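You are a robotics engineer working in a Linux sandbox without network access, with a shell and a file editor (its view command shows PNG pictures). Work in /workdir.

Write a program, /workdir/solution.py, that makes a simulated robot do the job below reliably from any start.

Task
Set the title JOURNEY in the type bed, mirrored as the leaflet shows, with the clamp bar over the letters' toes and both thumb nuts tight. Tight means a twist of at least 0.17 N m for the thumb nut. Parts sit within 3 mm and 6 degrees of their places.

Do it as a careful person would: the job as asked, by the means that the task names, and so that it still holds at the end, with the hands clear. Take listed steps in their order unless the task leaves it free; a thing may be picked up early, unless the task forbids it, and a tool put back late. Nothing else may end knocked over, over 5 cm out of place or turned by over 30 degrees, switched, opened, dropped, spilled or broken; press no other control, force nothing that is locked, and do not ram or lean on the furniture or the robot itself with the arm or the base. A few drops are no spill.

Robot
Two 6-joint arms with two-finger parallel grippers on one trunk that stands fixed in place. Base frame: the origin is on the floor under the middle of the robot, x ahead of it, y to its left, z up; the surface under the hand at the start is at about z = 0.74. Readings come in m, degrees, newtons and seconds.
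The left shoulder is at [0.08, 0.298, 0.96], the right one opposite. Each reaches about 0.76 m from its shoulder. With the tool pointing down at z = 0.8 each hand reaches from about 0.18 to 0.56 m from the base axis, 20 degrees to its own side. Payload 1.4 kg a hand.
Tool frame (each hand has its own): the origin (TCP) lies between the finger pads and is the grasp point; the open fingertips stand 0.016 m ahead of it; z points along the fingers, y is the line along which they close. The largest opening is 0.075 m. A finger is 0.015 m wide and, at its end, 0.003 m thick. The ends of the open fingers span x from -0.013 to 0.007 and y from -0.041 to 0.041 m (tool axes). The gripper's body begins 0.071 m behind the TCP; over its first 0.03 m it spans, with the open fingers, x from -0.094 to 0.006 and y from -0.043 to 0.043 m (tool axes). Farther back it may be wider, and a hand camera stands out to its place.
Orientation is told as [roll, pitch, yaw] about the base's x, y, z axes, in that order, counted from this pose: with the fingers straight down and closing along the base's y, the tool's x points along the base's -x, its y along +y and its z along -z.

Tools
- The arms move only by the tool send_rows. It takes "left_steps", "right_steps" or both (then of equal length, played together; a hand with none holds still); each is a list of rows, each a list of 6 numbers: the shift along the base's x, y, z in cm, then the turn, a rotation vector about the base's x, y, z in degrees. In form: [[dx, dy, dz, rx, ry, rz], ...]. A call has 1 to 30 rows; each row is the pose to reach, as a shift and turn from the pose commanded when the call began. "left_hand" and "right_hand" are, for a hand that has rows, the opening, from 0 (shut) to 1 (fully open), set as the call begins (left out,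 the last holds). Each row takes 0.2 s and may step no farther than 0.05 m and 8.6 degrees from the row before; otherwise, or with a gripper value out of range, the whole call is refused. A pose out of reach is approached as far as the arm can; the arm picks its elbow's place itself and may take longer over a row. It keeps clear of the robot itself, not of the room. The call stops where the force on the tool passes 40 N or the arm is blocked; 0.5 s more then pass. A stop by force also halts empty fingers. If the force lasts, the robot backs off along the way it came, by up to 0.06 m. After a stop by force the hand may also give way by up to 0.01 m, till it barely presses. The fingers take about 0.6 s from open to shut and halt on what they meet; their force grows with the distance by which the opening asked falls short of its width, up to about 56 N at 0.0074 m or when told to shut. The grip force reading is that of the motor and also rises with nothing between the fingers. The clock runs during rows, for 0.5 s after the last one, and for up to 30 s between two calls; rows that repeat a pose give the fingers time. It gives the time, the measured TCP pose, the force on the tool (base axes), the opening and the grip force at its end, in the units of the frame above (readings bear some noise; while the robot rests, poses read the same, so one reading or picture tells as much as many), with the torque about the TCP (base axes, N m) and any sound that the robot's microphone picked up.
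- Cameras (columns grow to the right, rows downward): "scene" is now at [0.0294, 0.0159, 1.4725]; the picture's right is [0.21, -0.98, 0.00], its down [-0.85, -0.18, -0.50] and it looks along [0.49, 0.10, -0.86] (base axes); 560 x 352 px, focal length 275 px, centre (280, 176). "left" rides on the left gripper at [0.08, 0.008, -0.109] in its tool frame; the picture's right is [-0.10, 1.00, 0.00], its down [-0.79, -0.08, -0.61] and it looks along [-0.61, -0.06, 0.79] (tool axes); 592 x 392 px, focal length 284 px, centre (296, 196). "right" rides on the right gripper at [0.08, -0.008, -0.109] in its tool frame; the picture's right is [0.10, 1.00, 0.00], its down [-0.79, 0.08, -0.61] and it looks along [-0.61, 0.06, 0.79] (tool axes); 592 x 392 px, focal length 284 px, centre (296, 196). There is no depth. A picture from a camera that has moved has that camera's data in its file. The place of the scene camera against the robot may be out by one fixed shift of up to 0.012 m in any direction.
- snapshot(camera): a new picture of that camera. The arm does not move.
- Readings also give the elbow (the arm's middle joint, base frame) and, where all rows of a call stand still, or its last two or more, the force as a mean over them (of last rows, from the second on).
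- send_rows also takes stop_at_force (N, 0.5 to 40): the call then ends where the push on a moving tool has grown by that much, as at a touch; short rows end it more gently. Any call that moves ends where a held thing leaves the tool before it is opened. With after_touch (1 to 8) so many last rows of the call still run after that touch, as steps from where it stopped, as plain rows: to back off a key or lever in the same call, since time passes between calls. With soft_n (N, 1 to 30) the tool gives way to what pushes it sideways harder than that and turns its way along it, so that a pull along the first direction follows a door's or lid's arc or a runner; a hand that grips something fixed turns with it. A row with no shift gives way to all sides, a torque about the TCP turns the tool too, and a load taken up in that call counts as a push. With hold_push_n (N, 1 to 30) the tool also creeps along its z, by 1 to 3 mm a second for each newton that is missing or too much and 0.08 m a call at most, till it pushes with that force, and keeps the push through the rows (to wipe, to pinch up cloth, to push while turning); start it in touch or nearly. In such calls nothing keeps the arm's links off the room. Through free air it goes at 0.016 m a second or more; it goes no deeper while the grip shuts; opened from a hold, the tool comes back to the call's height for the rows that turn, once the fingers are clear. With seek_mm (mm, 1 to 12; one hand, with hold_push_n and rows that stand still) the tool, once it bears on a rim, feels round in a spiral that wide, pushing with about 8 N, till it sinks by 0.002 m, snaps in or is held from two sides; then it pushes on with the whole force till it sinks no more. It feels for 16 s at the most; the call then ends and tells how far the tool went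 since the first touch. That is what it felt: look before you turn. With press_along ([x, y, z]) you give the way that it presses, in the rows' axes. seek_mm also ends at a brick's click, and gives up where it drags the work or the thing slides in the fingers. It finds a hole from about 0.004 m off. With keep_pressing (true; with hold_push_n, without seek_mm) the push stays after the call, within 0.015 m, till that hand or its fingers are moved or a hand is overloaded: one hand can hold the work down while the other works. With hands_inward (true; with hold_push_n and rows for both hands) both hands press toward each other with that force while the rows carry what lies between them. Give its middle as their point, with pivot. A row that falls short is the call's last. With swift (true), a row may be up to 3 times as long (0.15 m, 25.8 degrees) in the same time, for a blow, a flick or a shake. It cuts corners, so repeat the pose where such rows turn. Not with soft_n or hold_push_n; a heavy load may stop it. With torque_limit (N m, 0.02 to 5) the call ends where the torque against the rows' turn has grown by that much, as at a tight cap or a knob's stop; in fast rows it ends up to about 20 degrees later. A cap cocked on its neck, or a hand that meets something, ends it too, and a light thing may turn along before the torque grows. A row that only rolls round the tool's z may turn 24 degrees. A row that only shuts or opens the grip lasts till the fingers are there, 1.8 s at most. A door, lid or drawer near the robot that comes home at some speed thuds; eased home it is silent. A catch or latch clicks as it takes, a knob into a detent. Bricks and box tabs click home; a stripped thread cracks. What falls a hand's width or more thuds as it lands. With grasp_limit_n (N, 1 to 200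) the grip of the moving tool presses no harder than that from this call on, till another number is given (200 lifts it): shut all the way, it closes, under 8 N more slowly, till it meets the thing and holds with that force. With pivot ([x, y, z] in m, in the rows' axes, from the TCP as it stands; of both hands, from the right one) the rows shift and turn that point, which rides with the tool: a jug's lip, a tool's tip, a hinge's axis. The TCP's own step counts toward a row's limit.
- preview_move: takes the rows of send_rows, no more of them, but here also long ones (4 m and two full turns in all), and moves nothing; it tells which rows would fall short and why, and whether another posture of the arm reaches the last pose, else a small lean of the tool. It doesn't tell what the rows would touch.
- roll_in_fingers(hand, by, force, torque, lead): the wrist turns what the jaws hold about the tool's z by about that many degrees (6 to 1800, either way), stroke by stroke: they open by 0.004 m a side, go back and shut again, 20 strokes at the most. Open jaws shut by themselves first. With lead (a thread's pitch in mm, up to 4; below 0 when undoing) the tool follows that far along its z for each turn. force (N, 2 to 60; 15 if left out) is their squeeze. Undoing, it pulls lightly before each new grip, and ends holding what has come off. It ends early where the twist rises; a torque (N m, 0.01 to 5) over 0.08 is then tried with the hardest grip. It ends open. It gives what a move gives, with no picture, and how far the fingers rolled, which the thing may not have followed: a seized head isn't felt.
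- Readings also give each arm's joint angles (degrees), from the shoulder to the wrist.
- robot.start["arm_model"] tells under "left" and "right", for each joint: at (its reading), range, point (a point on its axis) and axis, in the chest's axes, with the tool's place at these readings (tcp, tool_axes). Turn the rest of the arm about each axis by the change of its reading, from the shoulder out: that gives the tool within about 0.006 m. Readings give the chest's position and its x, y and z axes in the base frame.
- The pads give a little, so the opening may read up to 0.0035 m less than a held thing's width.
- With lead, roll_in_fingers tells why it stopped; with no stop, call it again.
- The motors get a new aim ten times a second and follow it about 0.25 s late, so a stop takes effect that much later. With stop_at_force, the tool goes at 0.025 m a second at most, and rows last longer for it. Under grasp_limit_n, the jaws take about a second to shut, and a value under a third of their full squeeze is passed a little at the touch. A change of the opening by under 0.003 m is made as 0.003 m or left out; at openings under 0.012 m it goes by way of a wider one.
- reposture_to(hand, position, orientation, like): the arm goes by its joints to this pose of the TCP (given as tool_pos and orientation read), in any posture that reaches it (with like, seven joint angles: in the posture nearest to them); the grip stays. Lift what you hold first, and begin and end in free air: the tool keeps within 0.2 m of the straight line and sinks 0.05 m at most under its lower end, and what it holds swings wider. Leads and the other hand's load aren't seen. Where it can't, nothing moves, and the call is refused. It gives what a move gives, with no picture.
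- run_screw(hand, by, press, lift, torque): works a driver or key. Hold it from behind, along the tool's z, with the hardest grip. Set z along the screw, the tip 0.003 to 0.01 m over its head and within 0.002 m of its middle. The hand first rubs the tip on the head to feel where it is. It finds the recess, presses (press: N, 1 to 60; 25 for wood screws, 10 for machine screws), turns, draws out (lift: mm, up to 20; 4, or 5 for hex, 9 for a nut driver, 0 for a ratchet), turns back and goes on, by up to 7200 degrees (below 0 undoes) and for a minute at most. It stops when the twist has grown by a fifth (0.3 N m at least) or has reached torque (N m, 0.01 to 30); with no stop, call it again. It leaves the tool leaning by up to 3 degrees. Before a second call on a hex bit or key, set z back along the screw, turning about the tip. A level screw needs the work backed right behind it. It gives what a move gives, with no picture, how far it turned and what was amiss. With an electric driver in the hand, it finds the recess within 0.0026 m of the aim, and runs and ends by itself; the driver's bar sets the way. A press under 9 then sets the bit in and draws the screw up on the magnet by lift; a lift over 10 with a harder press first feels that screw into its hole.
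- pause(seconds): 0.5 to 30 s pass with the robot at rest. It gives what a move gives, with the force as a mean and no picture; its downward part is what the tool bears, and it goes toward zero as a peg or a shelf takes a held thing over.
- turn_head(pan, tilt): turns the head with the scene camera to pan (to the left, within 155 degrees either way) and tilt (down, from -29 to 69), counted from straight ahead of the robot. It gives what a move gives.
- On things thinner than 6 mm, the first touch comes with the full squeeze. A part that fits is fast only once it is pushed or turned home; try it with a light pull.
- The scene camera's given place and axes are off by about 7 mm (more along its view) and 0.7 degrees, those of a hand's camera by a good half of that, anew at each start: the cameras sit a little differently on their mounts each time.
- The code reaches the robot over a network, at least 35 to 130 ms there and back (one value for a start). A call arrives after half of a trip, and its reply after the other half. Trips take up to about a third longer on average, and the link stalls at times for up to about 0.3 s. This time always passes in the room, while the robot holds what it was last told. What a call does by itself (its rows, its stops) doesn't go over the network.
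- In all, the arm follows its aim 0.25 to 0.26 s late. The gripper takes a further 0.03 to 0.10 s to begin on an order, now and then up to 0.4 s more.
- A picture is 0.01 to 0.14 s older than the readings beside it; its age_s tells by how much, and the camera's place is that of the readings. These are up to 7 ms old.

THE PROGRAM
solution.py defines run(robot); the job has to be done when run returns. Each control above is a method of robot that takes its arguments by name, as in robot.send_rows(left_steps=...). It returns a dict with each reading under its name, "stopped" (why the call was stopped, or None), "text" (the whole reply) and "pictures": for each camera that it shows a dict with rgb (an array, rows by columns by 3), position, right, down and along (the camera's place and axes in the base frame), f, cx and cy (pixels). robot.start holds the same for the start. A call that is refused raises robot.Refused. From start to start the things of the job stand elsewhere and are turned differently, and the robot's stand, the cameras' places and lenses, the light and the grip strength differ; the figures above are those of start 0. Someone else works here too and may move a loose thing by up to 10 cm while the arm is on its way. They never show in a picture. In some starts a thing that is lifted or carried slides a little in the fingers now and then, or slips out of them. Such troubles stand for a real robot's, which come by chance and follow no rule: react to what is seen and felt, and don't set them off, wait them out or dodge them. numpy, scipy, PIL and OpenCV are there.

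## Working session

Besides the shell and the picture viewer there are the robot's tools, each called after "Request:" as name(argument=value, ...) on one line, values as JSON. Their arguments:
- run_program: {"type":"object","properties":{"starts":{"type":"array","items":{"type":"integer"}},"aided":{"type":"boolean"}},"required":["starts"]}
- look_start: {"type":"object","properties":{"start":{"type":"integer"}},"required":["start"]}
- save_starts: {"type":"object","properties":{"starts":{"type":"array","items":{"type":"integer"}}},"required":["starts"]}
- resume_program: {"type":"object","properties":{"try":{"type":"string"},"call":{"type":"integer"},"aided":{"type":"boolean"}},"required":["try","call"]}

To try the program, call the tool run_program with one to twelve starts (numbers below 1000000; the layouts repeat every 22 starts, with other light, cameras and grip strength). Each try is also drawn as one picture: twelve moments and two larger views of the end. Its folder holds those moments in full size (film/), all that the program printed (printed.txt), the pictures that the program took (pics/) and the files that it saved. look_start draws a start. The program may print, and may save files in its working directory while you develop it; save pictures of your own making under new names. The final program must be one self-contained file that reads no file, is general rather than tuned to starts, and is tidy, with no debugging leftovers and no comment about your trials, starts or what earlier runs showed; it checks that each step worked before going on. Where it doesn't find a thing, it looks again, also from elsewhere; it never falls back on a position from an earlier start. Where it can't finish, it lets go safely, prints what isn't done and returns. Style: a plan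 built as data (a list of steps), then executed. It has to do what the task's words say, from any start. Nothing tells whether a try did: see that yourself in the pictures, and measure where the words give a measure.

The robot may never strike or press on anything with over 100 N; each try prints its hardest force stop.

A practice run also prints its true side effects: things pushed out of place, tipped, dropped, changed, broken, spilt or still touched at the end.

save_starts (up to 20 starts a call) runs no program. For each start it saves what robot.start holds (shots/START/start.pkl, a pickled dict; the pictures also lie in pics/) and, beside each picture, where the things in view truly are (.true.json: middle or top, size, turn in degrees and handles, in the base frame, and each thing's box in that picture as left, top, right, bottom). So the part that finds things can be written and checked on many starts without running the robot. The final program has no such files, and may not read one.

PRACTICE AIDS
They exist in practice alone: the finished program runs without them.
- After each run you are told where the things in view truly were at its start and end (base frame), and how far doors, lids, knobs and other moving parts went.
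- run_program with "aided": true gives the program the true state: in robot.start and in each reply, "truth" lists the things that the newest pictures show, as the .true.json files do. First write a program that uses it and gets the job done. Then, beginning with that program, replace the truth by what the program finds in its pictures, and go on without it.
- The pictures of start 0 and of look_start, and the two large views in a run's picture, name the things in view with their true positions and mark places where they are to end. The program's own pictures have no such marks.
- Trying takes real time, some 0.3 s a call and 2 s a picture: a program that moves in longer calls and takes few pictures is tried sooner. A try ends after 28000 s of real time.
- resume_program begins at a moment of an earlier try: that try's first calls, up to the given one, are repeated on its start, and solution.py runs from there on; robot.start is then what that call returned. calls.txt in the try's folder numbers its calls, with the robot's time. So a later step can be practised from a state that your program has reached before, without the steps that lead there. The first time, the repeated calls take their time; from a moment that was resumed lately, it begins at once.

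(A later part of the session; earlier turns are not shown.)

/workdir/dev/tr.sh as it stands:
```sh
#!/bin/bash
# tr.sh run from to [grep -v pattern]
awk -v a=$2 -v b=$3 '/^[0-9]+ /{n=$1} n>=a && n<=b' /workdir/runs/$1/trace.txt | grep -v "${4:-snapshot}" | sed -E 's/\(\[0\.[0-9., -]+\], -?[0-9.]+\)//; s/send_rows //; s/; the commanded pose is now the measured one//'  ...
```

Request:
run_program(starts=[131,139,141,142,143,144,145,146,147,148,149,150], aided=true)

```text
start 131: the program ran to its end; ended at 1501 s after 825 calls; force stops 0; side effects: none; picture: runs/040_start131/film.png
truly, at the start (base frame, m): type bed middle [0.478, 0.03, 0.758], turned -59.0 degrees; wood letter middle [0.298, 0.349, 0.752], turned -113.0 degrees; wood letter middle [0.449, 0.345, 0.76], turned 166.0 degrees; wood letter middle [0.561, 0.349, 0.76], turned -83.0 degrees; wood letter middle [0.61, 0.336, 0.757], turned -133.0 degrees; wood letter middle [0.372, 0.306, 0.751], turned 179.0 degrees; wood letter middle [0.566, 0.175, 0.749], turned -50.0 degrees; wood letter middle [0.491, 0.262, 0.76], turned -93.0 degrees; clamp bar middle [0.431, -0.339, 0.763], turned -163.0 degrees; thumb nut middle [0.394, -0.14, 0.757], turned 47.0 degrees; thumb nut middle [0.51, -0.199, 0.757], turned -67.0 degrees; spare letter middle [0.497, 0.35, 0.76], turned -87.0 degrees; clamp board middle [0.464, -0.24, 0.744], turned -80.0 degrees; letter board middle [0.5, 0.29, 0.744], turned -90.0 degrees; spare letter middle [0.433, 0.23, 0.76], turned -96.0 degrees
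truly, at the end (base frame, m): type bed middle [0.396, 0.013, 0.758], turned -59.0 degrees; wood letter middle [0.439, -0.035, 0.764], turned -59.0 degrees; wood letter middle [0.429, -0.019, 0.764], turned -59.0 degrees; wood letter middle [0.418, -0.001, 0.764], turned -59.0 degrees; wood letter middle [0.408, 0.016, 0.764], turned -59.0 degrees; wood letter middle [0.396, 0.036, 0.764], turned -59.0 degrees; wood letter middle [0.386, 0.053, 0.764], turned -59.0 degrees; wood letter middle [0.376, 0.071, 0.764], turned -59.0 degrees; clamp bar middle [0.384, 0.007, 0.772], turned -59.0 degrees; thumb nut middle [0.436, -0.081, 0.774], turned -7.0 degrees; thumb nut middle [0.332, 0.093, 0.774], turned -71.0 degrees; spare letter middle [0.497, 0.35, 0.76], turned -87.0 degrees; den door knob middle [0.248, -0.941, 0.935], turned to -0.0 degrees (shut 0.0, open 50.0); spare letter middle [0.433, 0.23, 0.76], turned -96.0 degrees; letter board middle [0.5, 0.29, 0.744], turned -90.0 degrees; clamp board middle [0.464, -0.24, 0.744], turned -80.0 degrees
truly, parts that move: den door knob turns from 0 (shut) to 50 (open) degrees: -0 at the start, -0 to -0 on the way, -0 at the end
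Done. [825]
end; wall 2214 cpu 149

start 139: the program ran to its end; ended at 1491 s after 783 calls; force stops 0; side effects: none; picture: runs/040_start139/film.png
truly, at the start (base frame, m): type bed middle [0.54, 0.009, 0.758], turned 172.0 degrees; wood letter middle [0.547, 0.19, 0.76], turned -92.0 degrees; wood letter middle [0.461, 0.236, 0.76], turned -166.0 degrees; wood letter middle [0.641, 0.261, 0.76], turned 85.0 degrees; wood letter middle [0.54, 0.08, 0.75], turned 86.0 degrees; wood letter middle [0.399, 0.169, 0.752], turned 136.0 degrees; wood letter middle [0.642, 0.129, 0.76], turned -140.0 degrees; wood letter middle [0.641, 0.193, 0.76], turned 122.0 degrees; clamp bar middle [0.558, -0.235, 0.763], turned -74.0 degrees; thumb nut middle [0.442, -0.305, 0.749], turned -99.0 degrees; thumb nut middle [0.461, -0.395, 0.749], turned 3.0 degrees; clamp board middle [0.521, -0.298, 0.744], turned -77.0 degrees; spare letter middle [0.483, 0.13, 0.76], turned -96.0 degrees; spare letter middle [0.547, 0.25, 0.76], turned -87.0 degrees
truly, at the end (base frame, m): type bed middle [0.357, 0.052, 0.758], turned 170.0 degrees; wood letter middle [0.292, 0.051, 0.764], turned 170.0 degrees; wood letter middle [0.311, 0.048, 0.764], turned 170.0 degrees; wood letter middle [0.332, 0.044, 0.764], turned 171.0 degrees; wood letter middle [0.352, 0.041, 0.764], turned 171.0 degrees; wood letter middle [0.374, 0.038, 0.764], turned 171.0 degrees; wood letter middle [0.393, 0.034, 0.764], turned 170.0 degrees; wood letter middle [0.414, 0.031, 0.764], turned 170.0 degrees; clamp bar middle [0.36, 0.067, 0.772], turned -10.0 degrees; thumb nut middle [0.459, 0.049, 0.774], turned -63.0 degrees; thumb nut middle [0.26, 0.083, 0.774], turned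 99.0 degrees; clamp board middle [0.521, -0.298, 0.744], turned -77.0 degrees
Done. [783]
end; wall 2162 cpu 133

start 141: the program ran to its end; ended at 1495 s after 788 calls; force stops 0; side effects: none; picture: runs/040_start141/film.png
truly, at the start (base frame, m): type bed middle [0.478, -0.069, 0.758], turned 142.0 degrees; wood letter middle [0.485, 0.231, 0.76], turned -145.0 degrees; wood letter middle [0.502, 0.314, 0.751], turned 72.0 degrees; wood letter middle [0.572, 0.308, 0.75], turned 105.0 degrees; wood letter middle [0.663, 0.21, 0.756], turned -112.0 degrees; wood letter middle [0.374, 0.207, 0.752], turned 105.0 degrees; wood letter middle [0.543, 0.151, 0.76], turned 10.0 degrees; wood letter middle [0.609, 0.085, 0.757], turned -178.0 degrees; clamp bar middle [0.552, -0.354, 0.763], turned -96.0 degrees; thumb nut middle [0.443, -0.279, 0.752], turned 87.0 degrees; thumb nut middle [0.472, -0.452, 0.757], turned -179.0 degrees; clamp board middle [0.519, -0.35, 0.744], turned -96.0 degrees; spare letter middle [0.547, 0.25, 0.76], turned -87.0 degrees; spare letter middle [0.483, 0.13, 0.76], turned -96.0 degrees; letter board middle [0.55, 0.19, 0.744], turned -90.0 degrees
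truly, at the end (base frame, m): type bed middle [0.381, -0.037, 0.758], turned 141.0 degrees; wood letter middle [0.324, -0.006, 0.764], turned 141.0 degrees; wood letter middle [0.339, -0.018, 0.764], turned 141.0 degrees; wood letter middle [0.355, -0.031, 0.764], turned 141.0 degrees; wood letter middle [0.371, -0.044, 0.764], turned 141.0 degrees; wood letter middle [0.388, -0.057, 0.764], turned 141.0 degrees; wood letter middle [0.404, -0.07, 0.764], turned 141.0 degrees; wood letter middle [0.42, -0.083, 0.764], turned 141.0 degrees; clamp bar middle [0.39, -0.025, 0.772], turned -39.0 degrees; thumb nut middle [0.468, -0.09, 0.774], turned 9.0 degrees; thumb nut middle [0.311, 0.038, 0.774], turned -174.0 degrees; clamp board middle [0.519, -0.35, 0.744], turned -96.0 degrees
Done. [788]
end; wall 2208 cpu 140

start 142: the program ran to its end; ended at 1282 s after 687 calls; force stops 0; side effects: none; picture: runs/040_start142/film.png
truly, at the start (base frame, m): type bed middle [0.484, 0.065, 0.758], turned 167.0 degrees; wood letter middle [0.427, 0.394, 0.752], turned -100.0 degrees; wood letter middle [0.333, 0.314, 0.752], turned 85.0 degrees; wood letter middle [0.661, 0.339, 0.756], turned 39.0 degrees; wood letter middle [0.638, 0.194, 0.76], turned 47.0 degrees; wood letter middle [0.441, 0.279, 0.757], turned -97.0 degrees; wood letter middle [0.643, 0.27, 0.76], turned 83.0 degrees; wood letter middle [0.596, 0.335, 0.76], turned -147.0 degrees; clamp bar middle [0.558, -0.229, 0.763], turned -86.0 degrees; thumb nut middle [0.506, -0.128, 0.757], turned -105.0 degrees; thumb nut middle [0.482, -0.313, 0.757], turned -133.0 degrees; clamp board middle [0.526, -0.232, 0.744], turned -86.0 degrees; spare letter middle [0.547,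 0.35, 0.76], turned -87.0 degrees; spare letter middle [0.483, 0.23, 0.76], turned -96.0 degrees; letter board middle [0.55, 0.29, 0.744], turned -90.0 degrees
truly, at the end (base frame, m): type bed middle [0.376, 0.072, 0.758], turned 174.0 degrees; wood letter middle [0.311, 0.067, 0.764], turned 174.0 degrees; wood letter middle [0.33, 0.065, 0.764], turned 174.0 degrees; wood letter middle [0.351, 0.063, 0.764], turned 174.0 degrees; wood letter middle [0.371, 0.061, 0.764], turned 174.0 degrees; wood letter middle [0.392, 0.059, 0.764], turned 174.0 degrees; wood letter middle [0.413, 0.056, 0.764], turned 174.0 degrees; wood letter middle [0.434, 0.054, 0.764], turned 174.0 degrees; clamp bar middle [0.378, 0.087, 0.772], turned -6.0 degrees; thumb nut middle [0.277, 0.096, 0.774], turned -93.0 degrees; thumb nut middle [0.478, 0.076, 0.774], turned -89.0 degrees; spare letter middle [0.547, 0.35, 0.76], turned -87.0 degrees; den door knob middle [0.298, -0.941, 0.935], turned to -0.0 degrees (shut 0.0, open 50.0); spare letter middle [0.483, 0.23, 0.76], turned -96.0 degrees; letter board middle [0.55, 0.29, 0.744], turned -90.0 degrees
truly, parts that move: den door knob turns from 0 (shut) to 50 (open) degrees: -0 at the start, -0 to -0 on the way, -0 at the end
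Done. [687]
end; wall 1973 cpu 107

start 143: the program ran to its end; ended at 1435 s after 767 calls; force stops 0; side effects: none; picture: runs/040_start143/film.png
truly, at the start (base frame, m): type bed middle [0.463, -0.051, 0.758], turned 144.0 degrees; wood letter middle [0.36, 0.19, 0.752], turned 76.0 degrees; wood letter middle [0.46, 0.24, 0.76], turned -50.0 degrees; wood letter middle [0.66, 0.256, 0.756], turned -150.0 degrees; wood letter middle [0.551, 0.068, 0.75], turned -41.0 degrees; wood letter middle [0.542, 0.194, 0.76], turned 72.0 degrees; wood letter middle [0.646, 0.155, 0.76], turned -72.0 degrees; wood letter middle [0.618, 0.104, 0.76], turned 108.0 degrees; clamp bar middle [0.57, -0.218, 0.763], turned 14.0 degrees; thumb nut middle [0.508, -0.463, 0.749], turned 89.0 degrees; thumb nut middle [0.426, -0.313, 0.752], turned 85.0 degrees; clamp board middle [0.506, -0.305, 0.744], turned -91.0 degrees; spare letter middle [0.547, 0.25, 0.76], turned -87.0 degrees; spare letter middle [0.483, 0.13, 0.76], turned -96.0 degrees; letter board middle [0.55, 0.19, 0.744], turned -90.0 degrees
truly, at the end (base frame, m): type bed middle [0.366, -0.029, 0.758], turned 142.0 degrees; wood letter middle [0.308, 0.001, 0.764], turned 142.0 degrees; wood letter middle [0.323, -0.011, 0.764], turned 142.0 degrees; wood letter middle [0.34, -0.024, 0.764], turned 142.0 degrees; wood letter middle [0.356, -0.036, 0.764], turned 142.0 degrees; wood letter middle [0.373, -0.05, 0.764], turned 142.0 degrees; wood letter middle [0.389, -0.063, 0.764], turned 142.0 degrees; wood letter middle [0.406, -0.075, 0.764], turned 142.0 degrees; clamp bar middle [0.374, -0.017, 0.772], turned 142.0 degrees; thumb nut middle [0.295, 0.044, 0.774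], turned 70.0 degrees; thumb nut middle [0.454, -0.08, 0.774], turned 13.0 degrees; clamp board middle [0.506, -0.305, 0.744], turned -91.0 degrees
Done. [767]
end; wall 2116 cpu 142

start 144: the program ran to its end; ended at 1481 s after 783 calls; force stops 0; side effects: none; picture: runs/040_start144/film.png
truly, at the start (base frame, m): type bed middle [0.461, 0.032, 0.758], turned 168.0 degrees; wood letter middle [0.374, 0.249, 0.748], turned -173.0 degrees; wood letter middle [0.423, 0.327, 0.76], turned 119.0 degrees; wood letter middle [0.509, 0.236, 0.76], turned 83.0 degrees; wood letter middle [0.561, 0.18, 0.76], turned -88.0 degrees; wood letter middle [0.237, 0.321, 0.752], turned -139.0 degrees; wood letter middle [0.567, 0.147, 0.76], turned 95.0 degrees; wood letter middle [0.615, 0.142, 0.755], turned 3.0 degrees; clamp bar middle [0.411, -0.325, 0.763], turned 49.0 degrees; thumb nut middle [0.39, -0.179, 0.751], turned 112.0 degrees; clamp board middle [0.465, -0.282, 0.744], turned -90.0 degrees; spare letter middle [0.497, 0.3, 0.76], turned -87.0 degrees; spare letter middle [0.433, 0.18, 0.76], turned -96.0 degrees; letter board middle [0.5, 0.24, 0.744], turned -90.0 degrees
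truly, at the end (base frame, m): type bed middle [0.37, 0.075, 0.758], turned 168.0 degrees; wood letter middle [0.305, 0.077, 0.764], turned 168.0 degrees; wood letter middle [0.324, 0.073, 0.764], turned 168.0 degrees; wood letter middle [0.345, 0.069, 0.764], turned 168.0 degrees; wood letter middle [0.364, 0.064, 0.764], turned 168.0 degrees; wood letter middle [0.385, 0.06, 0.764], turned 168.0 degrees; wood letter middle [0.406, 0.055, 0.764], turned 168.0 degrees; wood letter middle [0.426, 0.051, 0.764], turned 168.0 degrees; clamp bar middle [0.374, 0.09, 0.772], turned 168.0 degrees; thumb nut middle [0.274, 0.111, 0.774], turned 48.0 degrees; thumb nut middle [0.472, 0.067, 0.774], turned -83.0 degrees; clamp board middle [0.465, -0.282, 0.744], turned -90.0 degrees; spare letter middle [0.496, 0.3, 0.76], turned -87.0 degrees; spare letter middle [0.432, 0.181, 0.76], turned -96.0 degrees; letter board middle [0.499, 0.24, 0.744], turned -90.0 degrees
Done. [783]
end; wall 2113 cpu 134

start 145: the program ran to its end; ended at 1464 s after 779 calls; force stops 1, the hardest at 40 N; side effects: none; picture: runs/040_start145/film.png
truly, at the start (base frame, m): type bed middle [0.418, -0.042, 0.758], turned 38.0 degrees; wood letter middle [0.251, 0.194, 0.752], turned 12.0 degrees; wood letter middle [0.451, 0.312, 0.751], turned -79.0 degrees; wood letter middle [0.585, 0.251, 0.76], turned -128.0 degrees; wood letter middle [0.506, 0.314, 0.75], turned -66.0 degrees; wood letter middle [0.363, 0.183, 0.752], turned 13.0 degrees; wood letter middle [0.598, 0.157, 0.76], turned 14.0 degrees; wood letter middle [0.513, 0.112, 0.76], turned -162.0 degrees; clamp bar middle [0.471, -0.258, 0.763], turned 176.0 degrees; thumb nut middle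 [0.4, -0.368, 0.752], turned 116.0 degrees; thumb nut middle [0.471, -0.345, 0.757], turned -17.0 degrees; spare letter middle [0.433, 0.13, 0.76], turned -96.0 degrees; letter board middle [0.5, 0.19, 0.744], turned -90.0 degrees; spare letter middle [0.497, 0.25, 0.76], turned -87.0 degrees; clamp board middle [0.475, -0.329, 0.744], turned -59.0 degrees
truly, at the end (base frame, m): type bed middle [0.361, -0.078, 0.758], turned 39.0 degrees; wood letter middle [0.403, -0.029, 0.764], turned 39.0 degrees; wood letter middle [0.388, -0.041, 0.764], turned 39.0 degrees; wood letter middle [0.372, -0.055, 0.764], turned 39.0 degrees; wood letter middle [0.356, -0.067, 0.764], turned 39.0 degrees; wood letter middle [0.34, -0.08, 0.764], turned 38.0 degrees; wood letter middle [0.323, -0.094, 0.764], turned 39.0 degrees; wood letter middle [0.307, -0.107, 0.764], turned 39.0 degrees; clamp bar middle [0.37, -0.09, 0.772], turned 39.0 degrees; thumb nut middle [0.291, -0.152, 0.774], turned -48.0 degrees; thumb nut middle [0.448, -0.025, 0.774], turned 91.0 degrees; clamp board middle [0.475, -0.329, 0.744], turned -59.0 degrees; spare letter middle [0.497, 0.25, 0.76], turned -87.0 degrees
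Trying to set the E: the left arm was held up (stopped in row 1 (left hand): the force on the tool passed its limit at 40 N (the readings are from after the stop); the commanded pose is now the measured one). [359]
Done. [779]
end; wall 2115 cpu 156

start 146: the program ran to its end; ended at 1433 s after 758 calls; force stops 0; side effects: none; picture: runs/040_start146/film.png
truly, at the start (base frame, m): type bed middle [0.421, -0.123, 0.758], turned 85.0 degrees; wood letter middle [0.362, 0.142, 0.752], turned 5.0 degrees; wood letter middle [0.312, 0.246, 0.752], turned -121.0 degrees; wood letter middle [0.58, 0.205, 0.76], turned -26.0 degrees; wood letter middle [0.531, 0.022, 0.75], turned -88.0 degrees; wood letter middle [0.274, 0.134, 0.752], turned 148.0 degrees; wood letter middle [0.585, 0.094, 0.76], turned -30.0 degrees; wood letter middle [0.445, 0.032, 0.756], turned -8.0 degrees; clamp bar middle [0.501, -0.462, 0.763], turned -101.0 degrees; thumb nut middle [0.408, -0.487, 0.757], turned 23.0 degrees; thumb nut middle [0.447, -0.31, 0.757], turned 169.0 degrees; clamp board middle [0.467, -0.402, 0.744], turned -91.0 degrees; spare letter middle [0.497, 0.2, 0.76], turned -87.0 degrees; spare letter middle [0.433, 0.08, 0.76], turned -96.0 degrees; letter board middle [0.5, 0.14, 0.744], turned -90.0 degrees
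truly, at the end (base frame, m): type bed middle [0.322, -0.083, 0.758], turned 85.0 degrees; wood letter middle [0.317, -0.019, 0.764], turned 85.0 degrees; wood letter middle [0.315, -0.038, 0.764], turned 85.0 degrees; wood letter middle [0.313, -0.059, 0.764], turned 85.0 degrees; wood letter middle [0.311, -0.079, 0.764], turned 85.0 degrees; wood letter middle [0.309, -0.1, 0.764], turned 85.0 degrees; wood letter middle [0.307, -0.121, 0.764], turned 85.0 degrees; wood letter middle [0.306, -0.142, 0.764], turned 85.0 degrees; clamp bar middle [0.337, -0.085, 0.772], turned -95.0 degrees; thumb nut middle [0.345, 0.016, 0.774], turned 2.0 degrees; thumb nut middle [0.327, -0.185, 0.774], turned 53.0 degrees; clamp board middle [0.467, -0.402, 0.744], turned -91.0 degrees
Done. [758]
end; wall 2101 cpu 134

start 147: the program ran to its end; ended at 1640 s after 847 calls; force stops 0; side effects: none; picture: runs/040_start147/film.png
truly, at the start (base frame, m): type bed middle [0.496, -0.023, 0.758], turned -171.0 degrees; wood letter middle [0.434, 0.193, 0.76], turned 125.0 degrees; wood letter middle [0.422, 0.274, 0.76], turned -86.0 degrees; wood letter middle [0.622, 0.24, 0.75], turned -167.0 degrees; wood letter middle [0.551, 0.149, 0.76], turned 7.0 degrees; wood letter middle [0.332, 0.215, 0.752], turned -124.0 degrees; wood letter middle [0.557, 0.281, 0.76], turned -101.0 degrees; wood letter middle [0.559, 0.083, 0.756], turned 15.0 degrees; clamp bar middle [0.507, -0.361, 0.763], turned -85.0 degrees; thumb nut middle [0.458, -0.364, 0.757], turned 0.0 degrees; thumb nut middle [0.374, -0.402, 0.749], turned 114.0 degrees; clamp board middle [0.475, -0.364, 0.744], turned -85.0 degrees; spare letter middle [0.433, 0.13, 0.76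], turned -96.0 degrees; spare letter middle [0.497, 0.25, 0.76], turned -87.0 degrees; letter board middle [0.5, 0.19, 0.744], turned -90.0 degrees
truly, at the end (base frame, m): type bed middle [0.375, 0.03, 0.758], turned -171.0 degrees; wood letter middle [0.314, 0.008, 0.764], turned -171.0 degrees; wood letter middle [0.332, 0.011, 0.764], turned -171.0 degrees; wood letter middle [0.354, 0.015, 0.764], turned -171.0 degrees; wood letter middle [0.373, 0.018, 0.764], turned -171.0 degrees; wood letter middle [0.394, 0.021, 0.764], turned -171.0 degrees; wood letter middle [0.415, 0.024, 0.764], turned -171.0 degrees; wood letter middle [0.436, 0.027, 0.764], turned -171.0 degrees; clamp bar middle [0.373, 0.044, 0.772], turned 9.0 degrees; thumb nut middle [0.273, 0.028, 0.774], turned 102.0 degrees; thumb nut middle [0.472, 0.059, 0.774], turned -134.0 degrees; clamp board middle [0.475, -0.364, 0.744], turned -85.0 degrees; spare letter middle [0.497, 0.25, 0.76], turned -87.0 degrees
Trying to set the U: the left arm was held up (stopped in row 4 (left hand): the held thing left the tool; the commanded pose is now the measured one). [221]
Done. [847]
end; wall 2365 cpu 183

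start 148: the program ran to its end; ended at 1594 s after 838 calls; force stops 0; side effects: none; picture: runs/040_start148/film.png
truly, at the start (base frame, m): type bed middle [0.443, -0.06, 0.758], turned -162.0 degrees; wood letter middle [0.494, 0.302, 0.748], turned 117.0 degrees; wood letter middle [0.347, 0.231, 0.752], turned -142.0 degrees; wood letter middle [0.539, 0.143, 0.76], turned 17.0 degrees; wood letter middle [0.592, 0.133, 0.76], turned 178.0 degrees; wood letter middle [0.519, 0.207, 0.76], turned -61.0 degrees; wood letter middle [0.661, 0.212, 0.756], turned 91.0 degrees; wood letter middle [0.636, 0.063, 0.752], turned -102.0 degrees; clamp bar middle [0.458, -0.301, 0.763], turned -1.0 degrees; thumb nut middle [0.589, -0.37, 0.749], turned -175.0 degrees; thumb nut middle [0.449, -0.401, 0.757], turned -67.0 degrees; clamp board middle [0.501, -0.339, 0.744], turned -79.0 degrees; spare letter middle [0.483, 0.13, 0.76], turned -96.0 degrees; spare letter middle [0.547, 0.25, 0.76], turned -87.0 degrees
truly, at the end (base frame, m): type bed middle [0.364, 0.002, 0.758], turned -163.0 degrees; wood letter middle [0.306, -0.027, 0.764], turned -163.0 degrees; wood letter middle [0.324, -0.022, 0.764], turned -163.0 degrees; wood letter middle [0.345, -0.016, 0.764], turned -163.0 degrees; wood letter middle [0.364, -0.01, 0.764], turned -163.0 degrees; wood letter middle [0.384, -0.003, 0.764], turned -163.0 degrees; wood letter middle [0.404, 0.003, 0.764], turned -163.0 degrees; wood letter middle [0.424, 0.009, 0.764], turned -163.0 degrees; clamp bar middle [0.359, 0.016, 0.772], turned 17.0 degrees; thumb nut middle [0.263, -0.013, 0.774], turned -83.0 degrees; thumb nut middle [0.456, 0.045, 0.774], turned -26.0 degrees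; clamp board middle [0.501, -0.34, 0.744], turned -79.0 degrees
Done. [838]
end; wall 2366 cpu 193

start 149: the program ran to its end; ended at 1406 s after 729 calls; force stops 0; side effects: none; picture: runs/040_start149/film.png
truly, at the start (base frame, m): type bed middle [0.443, 0.127, 0.758], turned 176.0 degrees; wood letter middle [0.399, 0.341, 0.752], turned -174.0 degrees; wood letter middle [0.349, 0.338, 0.752], turned -167.0 degrees; wood letter middle [0.588, 0.341, 0.76], turned 170.0 degrees; wood letter middle [0.586, 0.22, 0.75], turned 57.0 degrees; wood letter middle [0.428, 0.441, 0.751], turned 160.0 degrees; wood letter middle [0.64, 0.461, 0.749], turned -59.0 degrees; wood letter middle [0.531, 0.305, 0.76], turned -79.0 degrees; clamp bar middle [0.492, -0.088, 0.763], turned 176.0 degrees; thumb nut middle [0.435, -0.16, 0.751], turned -160.0 degrees; thumb nut middle [0.475, -0.23, 0.757], turned 61.0 degrees; spare letter middle [0.483, 0.28, 0.76], turned -96.0 degrees; letter board middle [0.55, 0.34, 0.744], turned -90.0 degrees; spare letter middle [0.547, 0.4, 0.76], turned -87.0 degrees; clamp board middle [0.51, -0.165, 0.744], turned -98.0 degrees
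truly, at the end (base frame, m): type bed middle [0.344, 0.078, 0.758], turned 176.0 degrees; wood letter middle [0.279, 0.072, 0.764], turned 176.0 degrees; wood letter middle [0.298, 0.07, 0.764], turned 176.0 degrees; wood letter middle [0.32, 0.069, 0.764], turned 176.0 degrees; wood letter middle [0.34, 0.067, 0.764], turned 176.0 degrees; wood letter middle [0.361, 0.066, 0.764], turned 176.0 degrees; wood letter middle [0.382, 0.064, 0.764], turned 176.0 degrees; wood letter middle [0.403, 0.063, 0.764], turned 176.0 degrees; clamp bar middle [0.346, 0.093, 0.772], turned 176.0 degrees; thumb nut middle [0.446, 0.085, 0.774], turned -16.0 degrees; thumb nut middle [0.244, 0.1, 0.774], turned 175.0 degrees; den door knob middle [0.298, -0.891, 0.935], turned to -0.0 degrees (shut 0.0, open 50.0); spare letter middle [0.547, 0.4, 0.76], turned -87.0 degrees; spare letter middle [0.483, 0.28, 0.76], turned -96.0 degrees; letter board middle [0.55, 0.34, 0.744], turned -90.0 degrees
truly, parts that move: den door turns from 0 (shut) to 100 (open) degrees: 75.4 at the start, 75.4 to 75.4 on the way, 75.4 at the end; den door knob turns from 0 (shut) to 50 (open) degrees: -0 at the start, -0 to -0 on the way, -0 at the end
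Done. [729]
end; wall 2067 cpu 137

start 150: the program ran to its end; ended at 1576 s after 847 calls; force stops 0; side effects: none; picture: runs/040_start150/film.png
truly, at the start (base frame, m): type bed middle [0.409, -0.094, 0.758], turned 84.0 degrees; wood letter middle [0.46, 0.15, 0.76], turned -17.0 degrees; wood letter middle [0.467, 0.244, 0.757], turned -161.0 degrees; wood letter middle [0.575, 0.233, 0.76], turned 146.0 degrees; wood letter middle [0.388, 0.095, 0.752], turned 0.0 degrees; wood letter middle [0.364, 0.23, 0.752], turned -60.0 degrees; wood letter middle [0.523, 0.245, 0.756], turned 45.0 degrees; wood letter middle [0.575, 0.051, 0.76], turned -42.0 degrees; clamp bar middle [0.531, -0.35, 0.763], turned -119.0 degrees; thumb nut middle [0.459, -0.518, 0.752], turned 4.0 degrees; thumb nut middle [0.388, -0.274, 0.75], turned -171.0 degrees; clamp board middle [0.462, -0.38, 0.744], turned -91.0 degrees; spare letter middle [0.497, 0.2, 0.76], turned -87.0 degrees; letter board middle [0.5, 0.14, 0.744], turned -90.0 degrees; spare letter middle [0.433, 0.08, 0.76], turned -96.0 degrees
truly, at the end (base frame, m): type bed middle [0.326, -0.073, 0.758], turned 84.0 degrees; wood letter middle [0.321, -0.008, 0.764], turned 85.0 degrees; wood letter middle [0.32, -0.027, 0.764], turned 85.0 degrees; wood letter middle [0.317, -0.049, 0.764], turned 84.0 degrees; wood letter middle [0.315, -0.069, 0.764], turned 84.0 degrees; wood letter middle [0.314, -0.091, 0.764], turned 84.0 degrees; wood letter middle [0.311, -0.111, 0.764], turned 84.0 degrees; wood letter middle [0.309, -0.131, 0.764], turned 84.0 degrees; clamp bar middle [0.341, -0.074, 0.772], turned 84.0 degrees; thumb nut middle [0.331, -0.175, 0.774], turned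 -29.0 degrees; thumb nut middle [0.35, 0.026, 0.774], turned -40.0 degrees; clamp board middle [0.462, -0.38, 0.744], turned -91.0 degrees
Trying to lay the clamp bar: not in place: bar. [478]
Done. [847]
end; wall 2270 cpu 137
```

```bash
cd /workdir && cp -r src src_040 && W=230 dev/tr.sh 040_start145 325 366
```

```text
325 2r[-0.03, 0.15, -0.12, 0.29, 0.11, 0.11] [0.2971, -0.1206, 0.8097] [-0.1, -0.3, 0.4] 0.0252 
   # reach miss [-0.0, 0.1, -0.2, -0.7, 0.3, -1.2] lag [0.2, 0.2, 0.1, -0.7, 0.8, -1.9]
   # load Y 0.86 change [-0.2, -0.1, -0.1, 0.0, -0.0, -0.1] gap 25.2 z 792.3 [0.31, -0.108, 0.788]
   # bed True 0.67 [355.4, -83.2, 741.8] 37.85 0.11  ('load in bed', [-0.1, 0.2, 0.0, -55.4, 11.8, 39.0])
327 2r[0.11, 0.02, -0.18, 0.16, -0.07, -0.01] [0.2977, -0.1198, 0.8082] [-0.8, 1.2, -0.3] 0.0252 
328 2r[0.07, -0.04, -0.08, 0.07, -0.06, -0.07] [0.2981, -0.1192, 0.8071] [0.4, 0.3, -0.1] 0.0252 
329 2r[0.04, -0.08, 0.0, 0.01, -0.1, -0.05] [0.2982, -0.1203, 0.8067] [-0.7, 0.3, 0.2] 0.0252 
   # reach miss [-0.1, 0.1, 0.0, -0.5, 0.1, -0.4] lag [0.3, -0.0, 0.0, 0.4, -0.6, -1.4]
330 6r[0.0, 0.0, -1.46, -0.0, 0.0, 0.0] [0.298, -0.1227, 0.7934] [-0.7, 1.5, 1.2] 0.0252 
   # held [0.2, 0.0, -0.1, -55.9, 9.9, 22.9] lag [0.1, -0.1, 0.2, 0.6, 1.8, -2.7]
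331 3r[0.0, 0.0, -0.79, -0.0, 0.0, 0.0] [0.2996, -0.1224, 0.7898] [0.2, 0.6, 3.0] 0.0252 
   # held [0.1, 0.0, 0.1, -54.5, 9.2, 19.3] lag [0.1, -0.0, -0.0, -1.0, 1.6, -7.0]
332 1r[0.1, -0.16, 0.45, -0.13, 0.02, 0.05] [0.2995, -0.1226, 0.7901] [-0.1, 0.4, 0.4] 0.0252 
333 9r[-0.86, 1.11, -0.9, 0.0, -0.0, 0.0] [0.2959, -0.1171, 0.7862] [0.3, 0.4, 1.5] 0.0252 
   # held [-1.9, 0.3, 0.1, -54.3, 15.1, 15.4] lag [1.7, 0.9, -0.0, -4.9, 5.8, -7.9]
334 1r[0.49, -0.58, 0.74, -1.74, -0.93, 0.02] [0.2952, -0.1187, 0.7872] [1.8, -3.3, 0.5] 0.0252 
335 5r[-1.03, -0.67, -0.0, 0.0, -0.0, 0.0] [0.2922, -0.1206, 0.787] [1.6, 0.9, -0.1] 0.0252 
   # held [-2.0, -0.3, 0.5, -58.8, 14.4, 16.2] lag [-0.3, 0.5, -0.4, -6.6, -3.2, -1.3]
336 2r[-0.31, -0.12, -0.0, -0.0, -0.0, 0.0] [0.2917, -0.121, 0.7869] [1.4, -0.4, -1.1] 0.0252 
   # held [-2.2, -0.9, 0.6, -59.1, 14.3, 16.1] lag [-0.4, 1.1, -0.6, -9.2, -4.0, -1.2]
337 3r[-0.12, 0.16, -0.4, 0.0, 0.0, -0.0] [0.2914, -0.1212, 0.7868] [2.2, 0.0, 2.3] 0.0252 
   # held [-2.3, -1.1, 0.6, -59.4, 14.3, 16.0] lag [-0.5, 1.3, -0.6, -10.1, -2.2, -5.1]
338 1r[1.01, 0.22, 0.31, 0.47, -1.27, 0.58] [0.2929, -0.1207, 0.7871] [0.4, -0.3, 0.1] 0.0252 
339 3r[0.0, 0.0, 0.0, -0.0, -0.0, -0.0] left_hand=0.483 [0.2932, -0.1214, 0.7873] [-0.8, 0.6, 0.6] 0.0362 
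340 5r[0.74, 0.66, 4.7, 0.07, -0.26, 0.12] [0.2984, -0.1133, 0.8281] [-0.5, -0.7, -1.5] 0.0362 
   # bed True 0.68 [357.3, -81.9, 742.3] 38.24 0.09  
   # part Y [-1.6, 1.8, 1.1, 2.5, 0.1, 3.4] 1.06
   # STEP 9 set the E
   # plan E [596.7, 160.7, 756.5] w 26.0 tilt 20 grip [-5.5, 0.0, 25.3] [0.3, 0.0, -0.9] drop [299.0, 144.0, 740.0]
342 15r[16.95, 13.53, 1.37, -2.09, -1.47, 88.54] left_hand=0.493 [0.4685, 0.0193, 0.8466] [-3.7, 3.4, -0.7] 0.0362 
343 12r[10.8, 13.01, -2.65, -10.3, -7.54, 67.64] left_hand=0.493 [0.5764, 0.149, 0.8195] [0.6, -0.4, 0.0] 0.0362 
344 2r[0.01, -0.0, -0.28, -0.0, 0.0, 0.0] [0.5771, 0.1491, 0.8178] [-0.1, 0.6, 0.3] 0.0362 
   # look E:0.72@[601, 160, 755]/0
346 6r[1.15, 0.39, -2.42, -0.05, 0.32, -1.4] [0.5893, 0.1538, 0.7945] [2.8, -2.6, -0.7] 0.0362 
   # reach miss [0.2, -0.3, 0.5, 0.7, 0.8, 0.9] lag [-0.0, 0.4, -0.2, -1.4, 0.9, -2.5]
347 5r[0.66, 0.1, -2.17, -0.12, 0.3, -0.54] [0.5957, 0.1545, 0.7739] [-1.2, -0.9, -0.6] 0.0362 
   # reach miss [-0.0, -0.0, -0.1, -0.2, -0.3, 1.0] lag [0.0, 0.4, -0.1, -1.2, 1.3, -3.6]
348 3r[-0.0, 0.0, -0.0, -0.0, -0.0, -0.0] grasp_limit_n=25 left_hand=0.0 [0.5968, 0.1546, 0.7739] [-0.2, -1.7, 1.1] 0.0255 
349 5r[0.17, -0.1, 3.97, -0.19, -0.43, 0.05] [0.5955, 0.1543, 0.8072] [-4.0, 0.6, 0.0] 0.0255 
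   # load E 0.81 change [-0.1, 3.7, 0.1, 1.4, -0.1, -0.7] gap 25.5 z 789.9 [0.596, 0.157, 0.793]
351 3r[-0.11, -0.04, 1.74, -0.05, 0.19, -0.1] [0.5934, 0.1549, 0.8202] [0.9, 0.1, 0.0] 0.0255 
352 15r[-16.01, -2.79, 2.5, 1.75, 3.02, -64.69] [0.4357, 0.1277, 0.8508] [3.1, -1.2, 0.0] 0.0255 
353 10r[-13.39, 1.39, -2.73, -4.89, -4.88, -38.72] [0.3026, 0.1414, 0.8248] [1.1, 0.1, -1.0] 0.0255 
354 4r[0.07, -0.04, -3.89, 0.0, 0.0, 0.0] [0.3038, 0.14, 0.7879] [0.8, 0.3, 0.2] 0.0255 
355 5r[-0.17, -0.01, -1.81, -0.04, 0.08, -0.45] [0.3018, 0.1399, 0.7698] [0.3, -0.1, 0.0] 0.0255 
   # reach miss [0.1, -0.1, -0.1, -0.3, 0.0, 0.0] lag [-0.2, 0.2, -0.4, -1.7, 0.0, -1.7]
356 3r[-0.0, 0.0, -0.7, 0.0, 0.0, 0.0] [0.302, 0.1395, 0.7643] [0.9, 0.7, 3.6] 0.0255 
357 3r[-0.0, 0.0, -0.7, 0.0, 0.0, 0.0] [0.3019, 0.1393, 0.7634] [-2.5, 2.3, 11.7] 0.0255 
358 1r[0.18, -0.06, 0.83, 0.08, -0.26, 0.43] [0.3022, 0.1395, 0.7643] [-0.3, 0.0, -0.5] 0.0255 
359 3r[0.0, 0.0, 0.0, -0.0, -0.0, 0.0] left_hand=0.487 [0.304, 0.1405, 0.7648] [1.2, -0.5, -1.2] 0.0325 stops so far: 1, the hardest at 40 N | stopped in row 1 (left hand): the force on the tool passed its limit at 40 N (the readi
   # PRINT Trying to set the E: the left arm was held up (stopped in row 1 (left hand): the force on the tool passed its limit at 40 N (the readings are from after the stop)).
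360 pause seconds=0.5 [0.2201, -0.5301, 0.9504] [-0.4, 1.0, 0.8] 0.0751 stops so far: 1, the hardest at 40 N
361 1r[-0.05, -0.05, -0.01, -0.0, -0.0, -0.0] [0.3031, 0.1394, 0.7645] [0.3, -0.2, 1.9] 0.0296 stops so far: 1, the hardest at 40 N
362 3r[0.0, -0.0, 0.0, -0.0, -0.0, -0.0] left_hand=0.541 [0.3039, 0.139, 0.7655] [-0.3, 0.6, 1.0] 0.0406 stops so far: 1, the hardest at 40 N
363 5r[-0.01, 1.84, 4.29, 0.05, -0.34, -0.07] [0.3007, 0.1584, 0.8051] [0.0, -0.1, -0.7] 0.0406 stops so far: 1, the hardest at 40 N
364 pause seconds=0.5 [0.2201, -0.5301, 0.9504] [-0.3, 0.9, -0.1] 0.0751 stops so far: 1, the hardest at 40 N
365 1r[0.01, -0.01, 0.04, -0.21, 0.09, -0.1] [0.2201, -0.5301, 0.9504] [-0.6, 0.6, -0.1] 0.0751 stops so far: 1, the hardest at 40 N
   # STEP 3 have the bed in order
366 15r[1.56, 25.43, 8.53, 7.4, 18.86, 85.66] [0.3183, 0.4114, 0.8921] [2.2, 1.3, 1.1] 0.0406 stops so far: 1, the hardest at 40 N
```

```bash
cd /workdir && W=200 dev/tr.sh 040_start150 440 490
```

```text
440 21r[-19.09, 26.33, 1.23, -0.2, -8.6, 24.08] [0.3381, -0.0871, 0.8157] [0.6, 0.4, -1.8] 0.0152 
441 2r[0.0, 0.0, -0.45, 0.0, -0.0, -0.0] [0.3386, -0.0852, 0.8146] [-0.4, -1.0, -1.3] 0.0152 
442 2r[0.14, 0.02, 0.01, 0.17, -0.34, -0.09] [0.3393, -0.0856, 0.8132] [0.4, -0.2, -0.4] 0.0152 
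   # reach miss [-0.1, 0.3, 0.1, -1.4, -0.6, -1.7] lag [0.2, -0.6, -0.2, 2.8, 0.8, 1.7]
   # load bar 0.79 change [-0.1, -2.2, -0.1, 0.5, -0.0, -0.1] gap 15.2 z 806.5 [0.337, -0.075, 0.806]
   # bed True 0.39 [329.0, -72.7, 740.5] 83.94 0.16  ('load in bed', [-1.7, -0.1, 0.7, -1.1, -11.1, 51.6])
444 2r[0.27, 0.07, 0.21, 0.06, 1.21, -0.54] [0.3412, -0.0857, 0.8161] [-0.2, -0.8, -1.7] 0.0152 
445 2r[0.14, 0.08, 0.01, 0.01, 0.51, -0.26] [0.343, -0.0839, 0.8158] [-0.1, -0.3, -1.2] 0.0152 
   # reach miss [-0.3, -0.2, 0.0, -0.2, 0.8, -0.5] lag [0.6, -0.4, -0.3, 3.2, 0.6, 1.3]
   # load bar 0.79 change [0.2, 0.0, 0.2, 0.2, 0.2, -0.2] gap 15.2 z 808.6 [0.341, -0.073, 0.808]
   # bed True 0.7 [329.2, -73.1, 740.4] 83.83 0.1  ('load in bed', [-0.4, 0.5, -0.1, 1.2, -13.5, 53.8])
447 3r[0.06, -0.14, -0.98, 0.56, 0.34, 0.03] [0.345, -0.0865, 0.8061] [-1.0, 0.1, -0.3] 0.0152 
   # reach miss [0.3, 0.1, -0.1, 1.5, -1.3, 0.2] lag [0.2, -0.5, -0.1, 1.8, 1.8, 1.2]
   # load bar 0.79 change [-0.2, -0.4, -0.2, -0.1, -0.2, 0.2] gap 15.2 z 798.9 [0.343, -0.076, 0.798]
   # bed True 0.75 [329.4, -73.2, 740.3] 83.96 0.35  ('load in bed', [0.1, -0.4, -0.1, -1.2, -16.1, 44.1])
449 2r[-0.11, 0.1, -0.28, -0.29, -0.03, 0.07] [0.3439, -0.0864, 0.8036] [-0.4, -0.4, -0.4] 0.0152 
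450 2r[-0.04, 0.09, -0.1, -0.02, -0.13, 0.01] [0.3435, -0.0853, 0.8027] [-0.1, -0.3, -1.0] 0.0152 
   # reach miss [0.1, 0.1, 0.0, 0.2, -0.2, 0.6] lag [0.2, -0.7, -0.1, 1.8, 2.5, 0.7]
451 7r[0.01, 0.0, -1.67, -0.0, 0.0, 0.0] [0.3451, -0.084, 0.7958] [-1.0, -2.1, 4.9] 0.0152 
   # held [-0.1, -0.6, -0.0, 1.5, -15.9, 33.9] lag [-0.3, -0.5, -0.1, 0.3, 1.2, -9.1]
452 1r[-0.03, -0.12, 0.61, 0.26, 0.45, 0.09] [0.345, -0.0841, 0.796] [0.9, 0.6, 0.4] 0.0152 
453 14r[0.0, 0.0, -0.7, 0.0, -0.0, -0.0] [0.3449, -0.0839, 0.7932] [-0.2, -1.9, 5.5] 0.0155 
   # held [0.6, -1.0, -0.0, 1.7, -15.5, 31.2] lag [-0.5, -0.7, 0.1, 0.2, -0.1, -7.4]
454 1r[-0.02, 0.01, 0.44, 0.54, 0.66, -0.06] [0.3448, -0.0838, 0.7933] [0.2, -0.7, 0.3] 0.0155 
455 14r[0.0, 0.0, -0.7, 0.0, -0.0, -0.0] [0.3453, -0.0844, 0.7906] [-1.0, -1.7, 5.7] 0.0155 
   # held [1.2, -1.8, -0.1, 1.4, -15.8, 28.6] lag [-0.8, -0.6, 0.2, -0.4, 0.5, -7.4]
456 1r[0.04, -0.05, 0.44, 0.83, 0.63, -0.19] [0.3454, -0.0846, 0.7906] [-0.4, -1.5, 1.9] 0.0155 
457 14r[0.0, 0.0, -0.7, -0.0, 0.0, 0.0] [0.3457, -0.0848, 0.7894] [-0.8, -2.8, 7.2] 0.0158 
   # held [2.1, -2.3, -0.2, 1.2, -15.9, 27.3] lag [-0.7, -0.8, 0.1, -0.4, 0.4, -8.8]
458 1r[0.04, -0.04, 0.58, 0.67, 0.84, -0.15] [0.3457, -0.0849, 0.7896] [-1.2, -2.4, 2.3] 0.0155 
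459 14r[0.0, 0.0, -0.7, -0.0, 0.0, 0.0] [0.3462, -0.0849, 0.7893] [-0.5, -1.6, 6.6] 0.0155 
   # held [2.5, -3.0, -0.3, 1.3, -16.3, 27.2] lag [-0.7, -0.3, 0.1, -0.5, 0.1, -9.9]
460 10r[-0.22, 0.07, 0.73, -2.3, -2.57, 0.31] [0.3414, -0.0842, 0.7949] [-1.4, -1.4, 7.4] 0.0155 
   # dab [1.0, -12.2, 32.9]
461 10r[0.08, -0.21, 0.0, -0.0, 0.0, 0.0] [0.3425, -0.087, 0.7978] [-1.4, -0.4, 8.8] 0.0152 
   # dab [-2.1, -13.6, 35.6]
462 10r[0.19, 0.15, 0.0, -0.0, 0.0, 0.0] [0.3459, -0.0853, 0.7946] [0.6, 1.5, 4.1] 0.0155 
   # dab [0.0, -17.1, 32.7]
463 1r[-0.04, -0.06, 0.49, -0.36, -0.1, 0.11] [0.3458, -0.0852, 0.7949] [-1.0, -0.9, 1.3] 0.0155 
464 14r[0.0, 0.0, -0.7, 0.0, 0.0, 0.0] [0.3473, -0.0851, 0.7931] [0.1, 1.5, 4.3] 0.0155 
   # held [-0.9, 0.7, 0.8, 0.1, -18.5, 31.2] lag [0.7, 0.1, -0.9, -1.4, -0.2, -8.5]
465 1r[0.14, 0.02, 0.55, -0.67, -0.05, 0.89] [0.3473, -0.0852, 0.7934] [-0.3, -0.2, 1.4] 0.0155 
466 14r[0.0, 0.0, -0.7, 0.0, -0.0, -0.0] [0.3488, -0.0848, 0.7914] [0.4, 2.6, 5.6] 0.0158 
   # held [-1.4, 1.2, 1.6, 0.4, -20.2, 29.6] lag [0.5, 0.5, -0.9, -1.5, -0.3, -8.3]
467 1r[0.15, 0.03, 0.53, -0.5, -0.47, 0.85] [0.3487, -0.0849, 0.7917] [-0.4, 0.9, 2.1] 0.0158 
468 14r[0.0, 0.0, -0.7, 0.0, 0.0, -0.0] [0.3503, -0.0843, 0.7809] [1.1, 0.0, -0.8] 0.0152 
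   # held [-1.4, 0.8, 1.7, 1.2, -21.6, 19.2] lag [-0.4, 0.0, -0.1, -1.5, -0.5, 0.5]
469 1r[0.15, 0.05, -0.35, 0.38, -0.02, 0.12] [0.3508, -0.0839, 0.7794] [-0.5, -0.8, 0.8] 0.0152 
470 14r[0.0, 0.0, -0.7, 0.0, -0.0, 0.0] [0.3525, -0.0831, 0.7786] [-0.7, -1.6, 6.6] 0.0152 
   # held [-1.4, 0.6, 2.3, 2.6, -23.7, 16.9] lag [-0.3, -0.1, -0.6, -2.2, -1.2, -7.7]
471 1r[0.22, 0.12, 0.57, 0.29, 0.09, 0.59] [0.3525, -0.0831, 0.7787] [-1.7, -0.5, 1.6] 0.0152 
472 3r[0.0, 0.0, 0.0, 0.0, 0.0, -0.0] right_hand=0.349 [0.3534, -0.0829, 0.7786] [0.5, -0.4, 1.2] 0.0261 
473 5r[-1.53, 0.09, 4.4, -0.04, -0.3, 0.04] [0.3371, -0.0831, 0.8182] [0.0, 0.4, 0.6] 0.0261 
   # bed True 0.72 [328.2, -72.4, 740.6] 84.02 0.15  
   # part bar [0.2, -0.1, -0.1, 0.4, 0.1, 0.7] 0.31
475 10r[2.15, 0.91, 0.78, 1.55, 22.18, 2.36] [0.3581, -0.0731, 0.8291] [-0.2, -0.3, 0.8] 0.0261 
   # bed True 0.63 [328.1, -73.7, 739.3] 84.24 0.08  
   # part bar [-1.1, -1.2, 0.5, -0.4, -0.6, 1.5] 0.42
477 5r[-0.01, -0.12, -0.14, 0.01, 0.01, -0.0] [0.3594, -0.0735, 0.8288] [-0.5, 0.3, 0.1] 0.0261 
   # bed True 0.61 [327.8, -73.2, 739.3] 84.32 0.1  
   # part bar [-2.3, -1.0, 0.4, -0.3, -0.9, 1.2] 0.41
   # PRINT Trying to lay the clamp bar: not in place: bar.
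479 pause seconds=0.5 [0.3593, -0.0736, 0.8287] [-0.7, -0.4, -0.1] 0.0261 
480 1r[-0.04, 0.09, -0.0, -0.21, -0.09, 0.0] [0.2196, 0.5309, 0.95] [0.1, 0.5, 0.1] 0.0363 
481 pause seconds=0.5 [0.3593, -0.0736, 0.8287] [-0.2, 0.4, 0.9] 0.0261 
482 1r[0.07, 0.07, 0.17, -0.0, -0.41, -0.09] [0.3591, -0.0734, 0.8287] [-1.4, -0.3, -0.2] 0.0261 
   # STEP 3 have the bed in order
483 6r[-2.84, 0.41, -0.7, -0.21, 0.27, 0.1] [0.3316, -0.0705, 0.8204] [0.8, -0.1, 0.4] 0.0261 
   # bed True 0.58 [326.8, -72.3, 739.7] 84.38 0.1  
   # part J [-1.6, 1.2, -0.6, 1.6, 0.6, 0.5] 1.05
   # part O [-0.7, -2.0, 0.9, 0.8, 1.0, 2.0] 1.03
   # part U [-2.3, -0.8, -0.4, -0.0, 0.9, 1.3] 1.06
   # part R [-4.5, 0.0, -0.1, 0.0, -0.1, -1.4] 1.14
   # part Y [-1.8, -0.1, 0.4, -1.0, 0.7, 0.6] 1.09
   # part E [0.7, -1.9, -1.0, -1.9, 0.7, -0.3] 1.05
   # part N [-2.7, 0.6, -0.8, -1.3, 0.1, 0.0] 1.09
485 15r[-1.13, -0.89, 2.72, -10.09, 9.52, 86.26] right_hand=1.0 [0.3198, -0.0774, 0.8498] [0.5, 2.3, 0.0] 0.0746 
486 7r[0.44, 1.84, 1.35, -7.07, 6.62, 32.44] right_hand=1.0 [0.3244, -0.0597, 0.8618] [0.6, -0.5, -0.2] 0.0746 
   # look bar:1.09@[352, -74, 774]/0 A:0.81@[433, 80, 764]/0
   # plan bar [352.1, -74.0, 774.4] w 15.6 tilt 10 grip [-0.9, -1.5, 28.8] [0.1, 0.2, -1.0] drop None
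488 15r[-0.1, -3.21, -2.4, 8.79, -11.63, -87.79] right_hand=0.355 [0.3218, -0.0922, 0.8398] [-1.5, -2.2, -0.8] 0.0267 
489 11r[3.9, 0.74, -0.39, -0.27, 1.08, -61.46] right_hand=0.355 [0.3623, -0.0847, 0.8361] [-0.6, 0.7, -0.2] 0.0267 
   # look bar:0.87@[351, -75, 772]/0 A:0.90@[434, 78, 760]/0 nut:0.87@[387, -277, 749]/0
```

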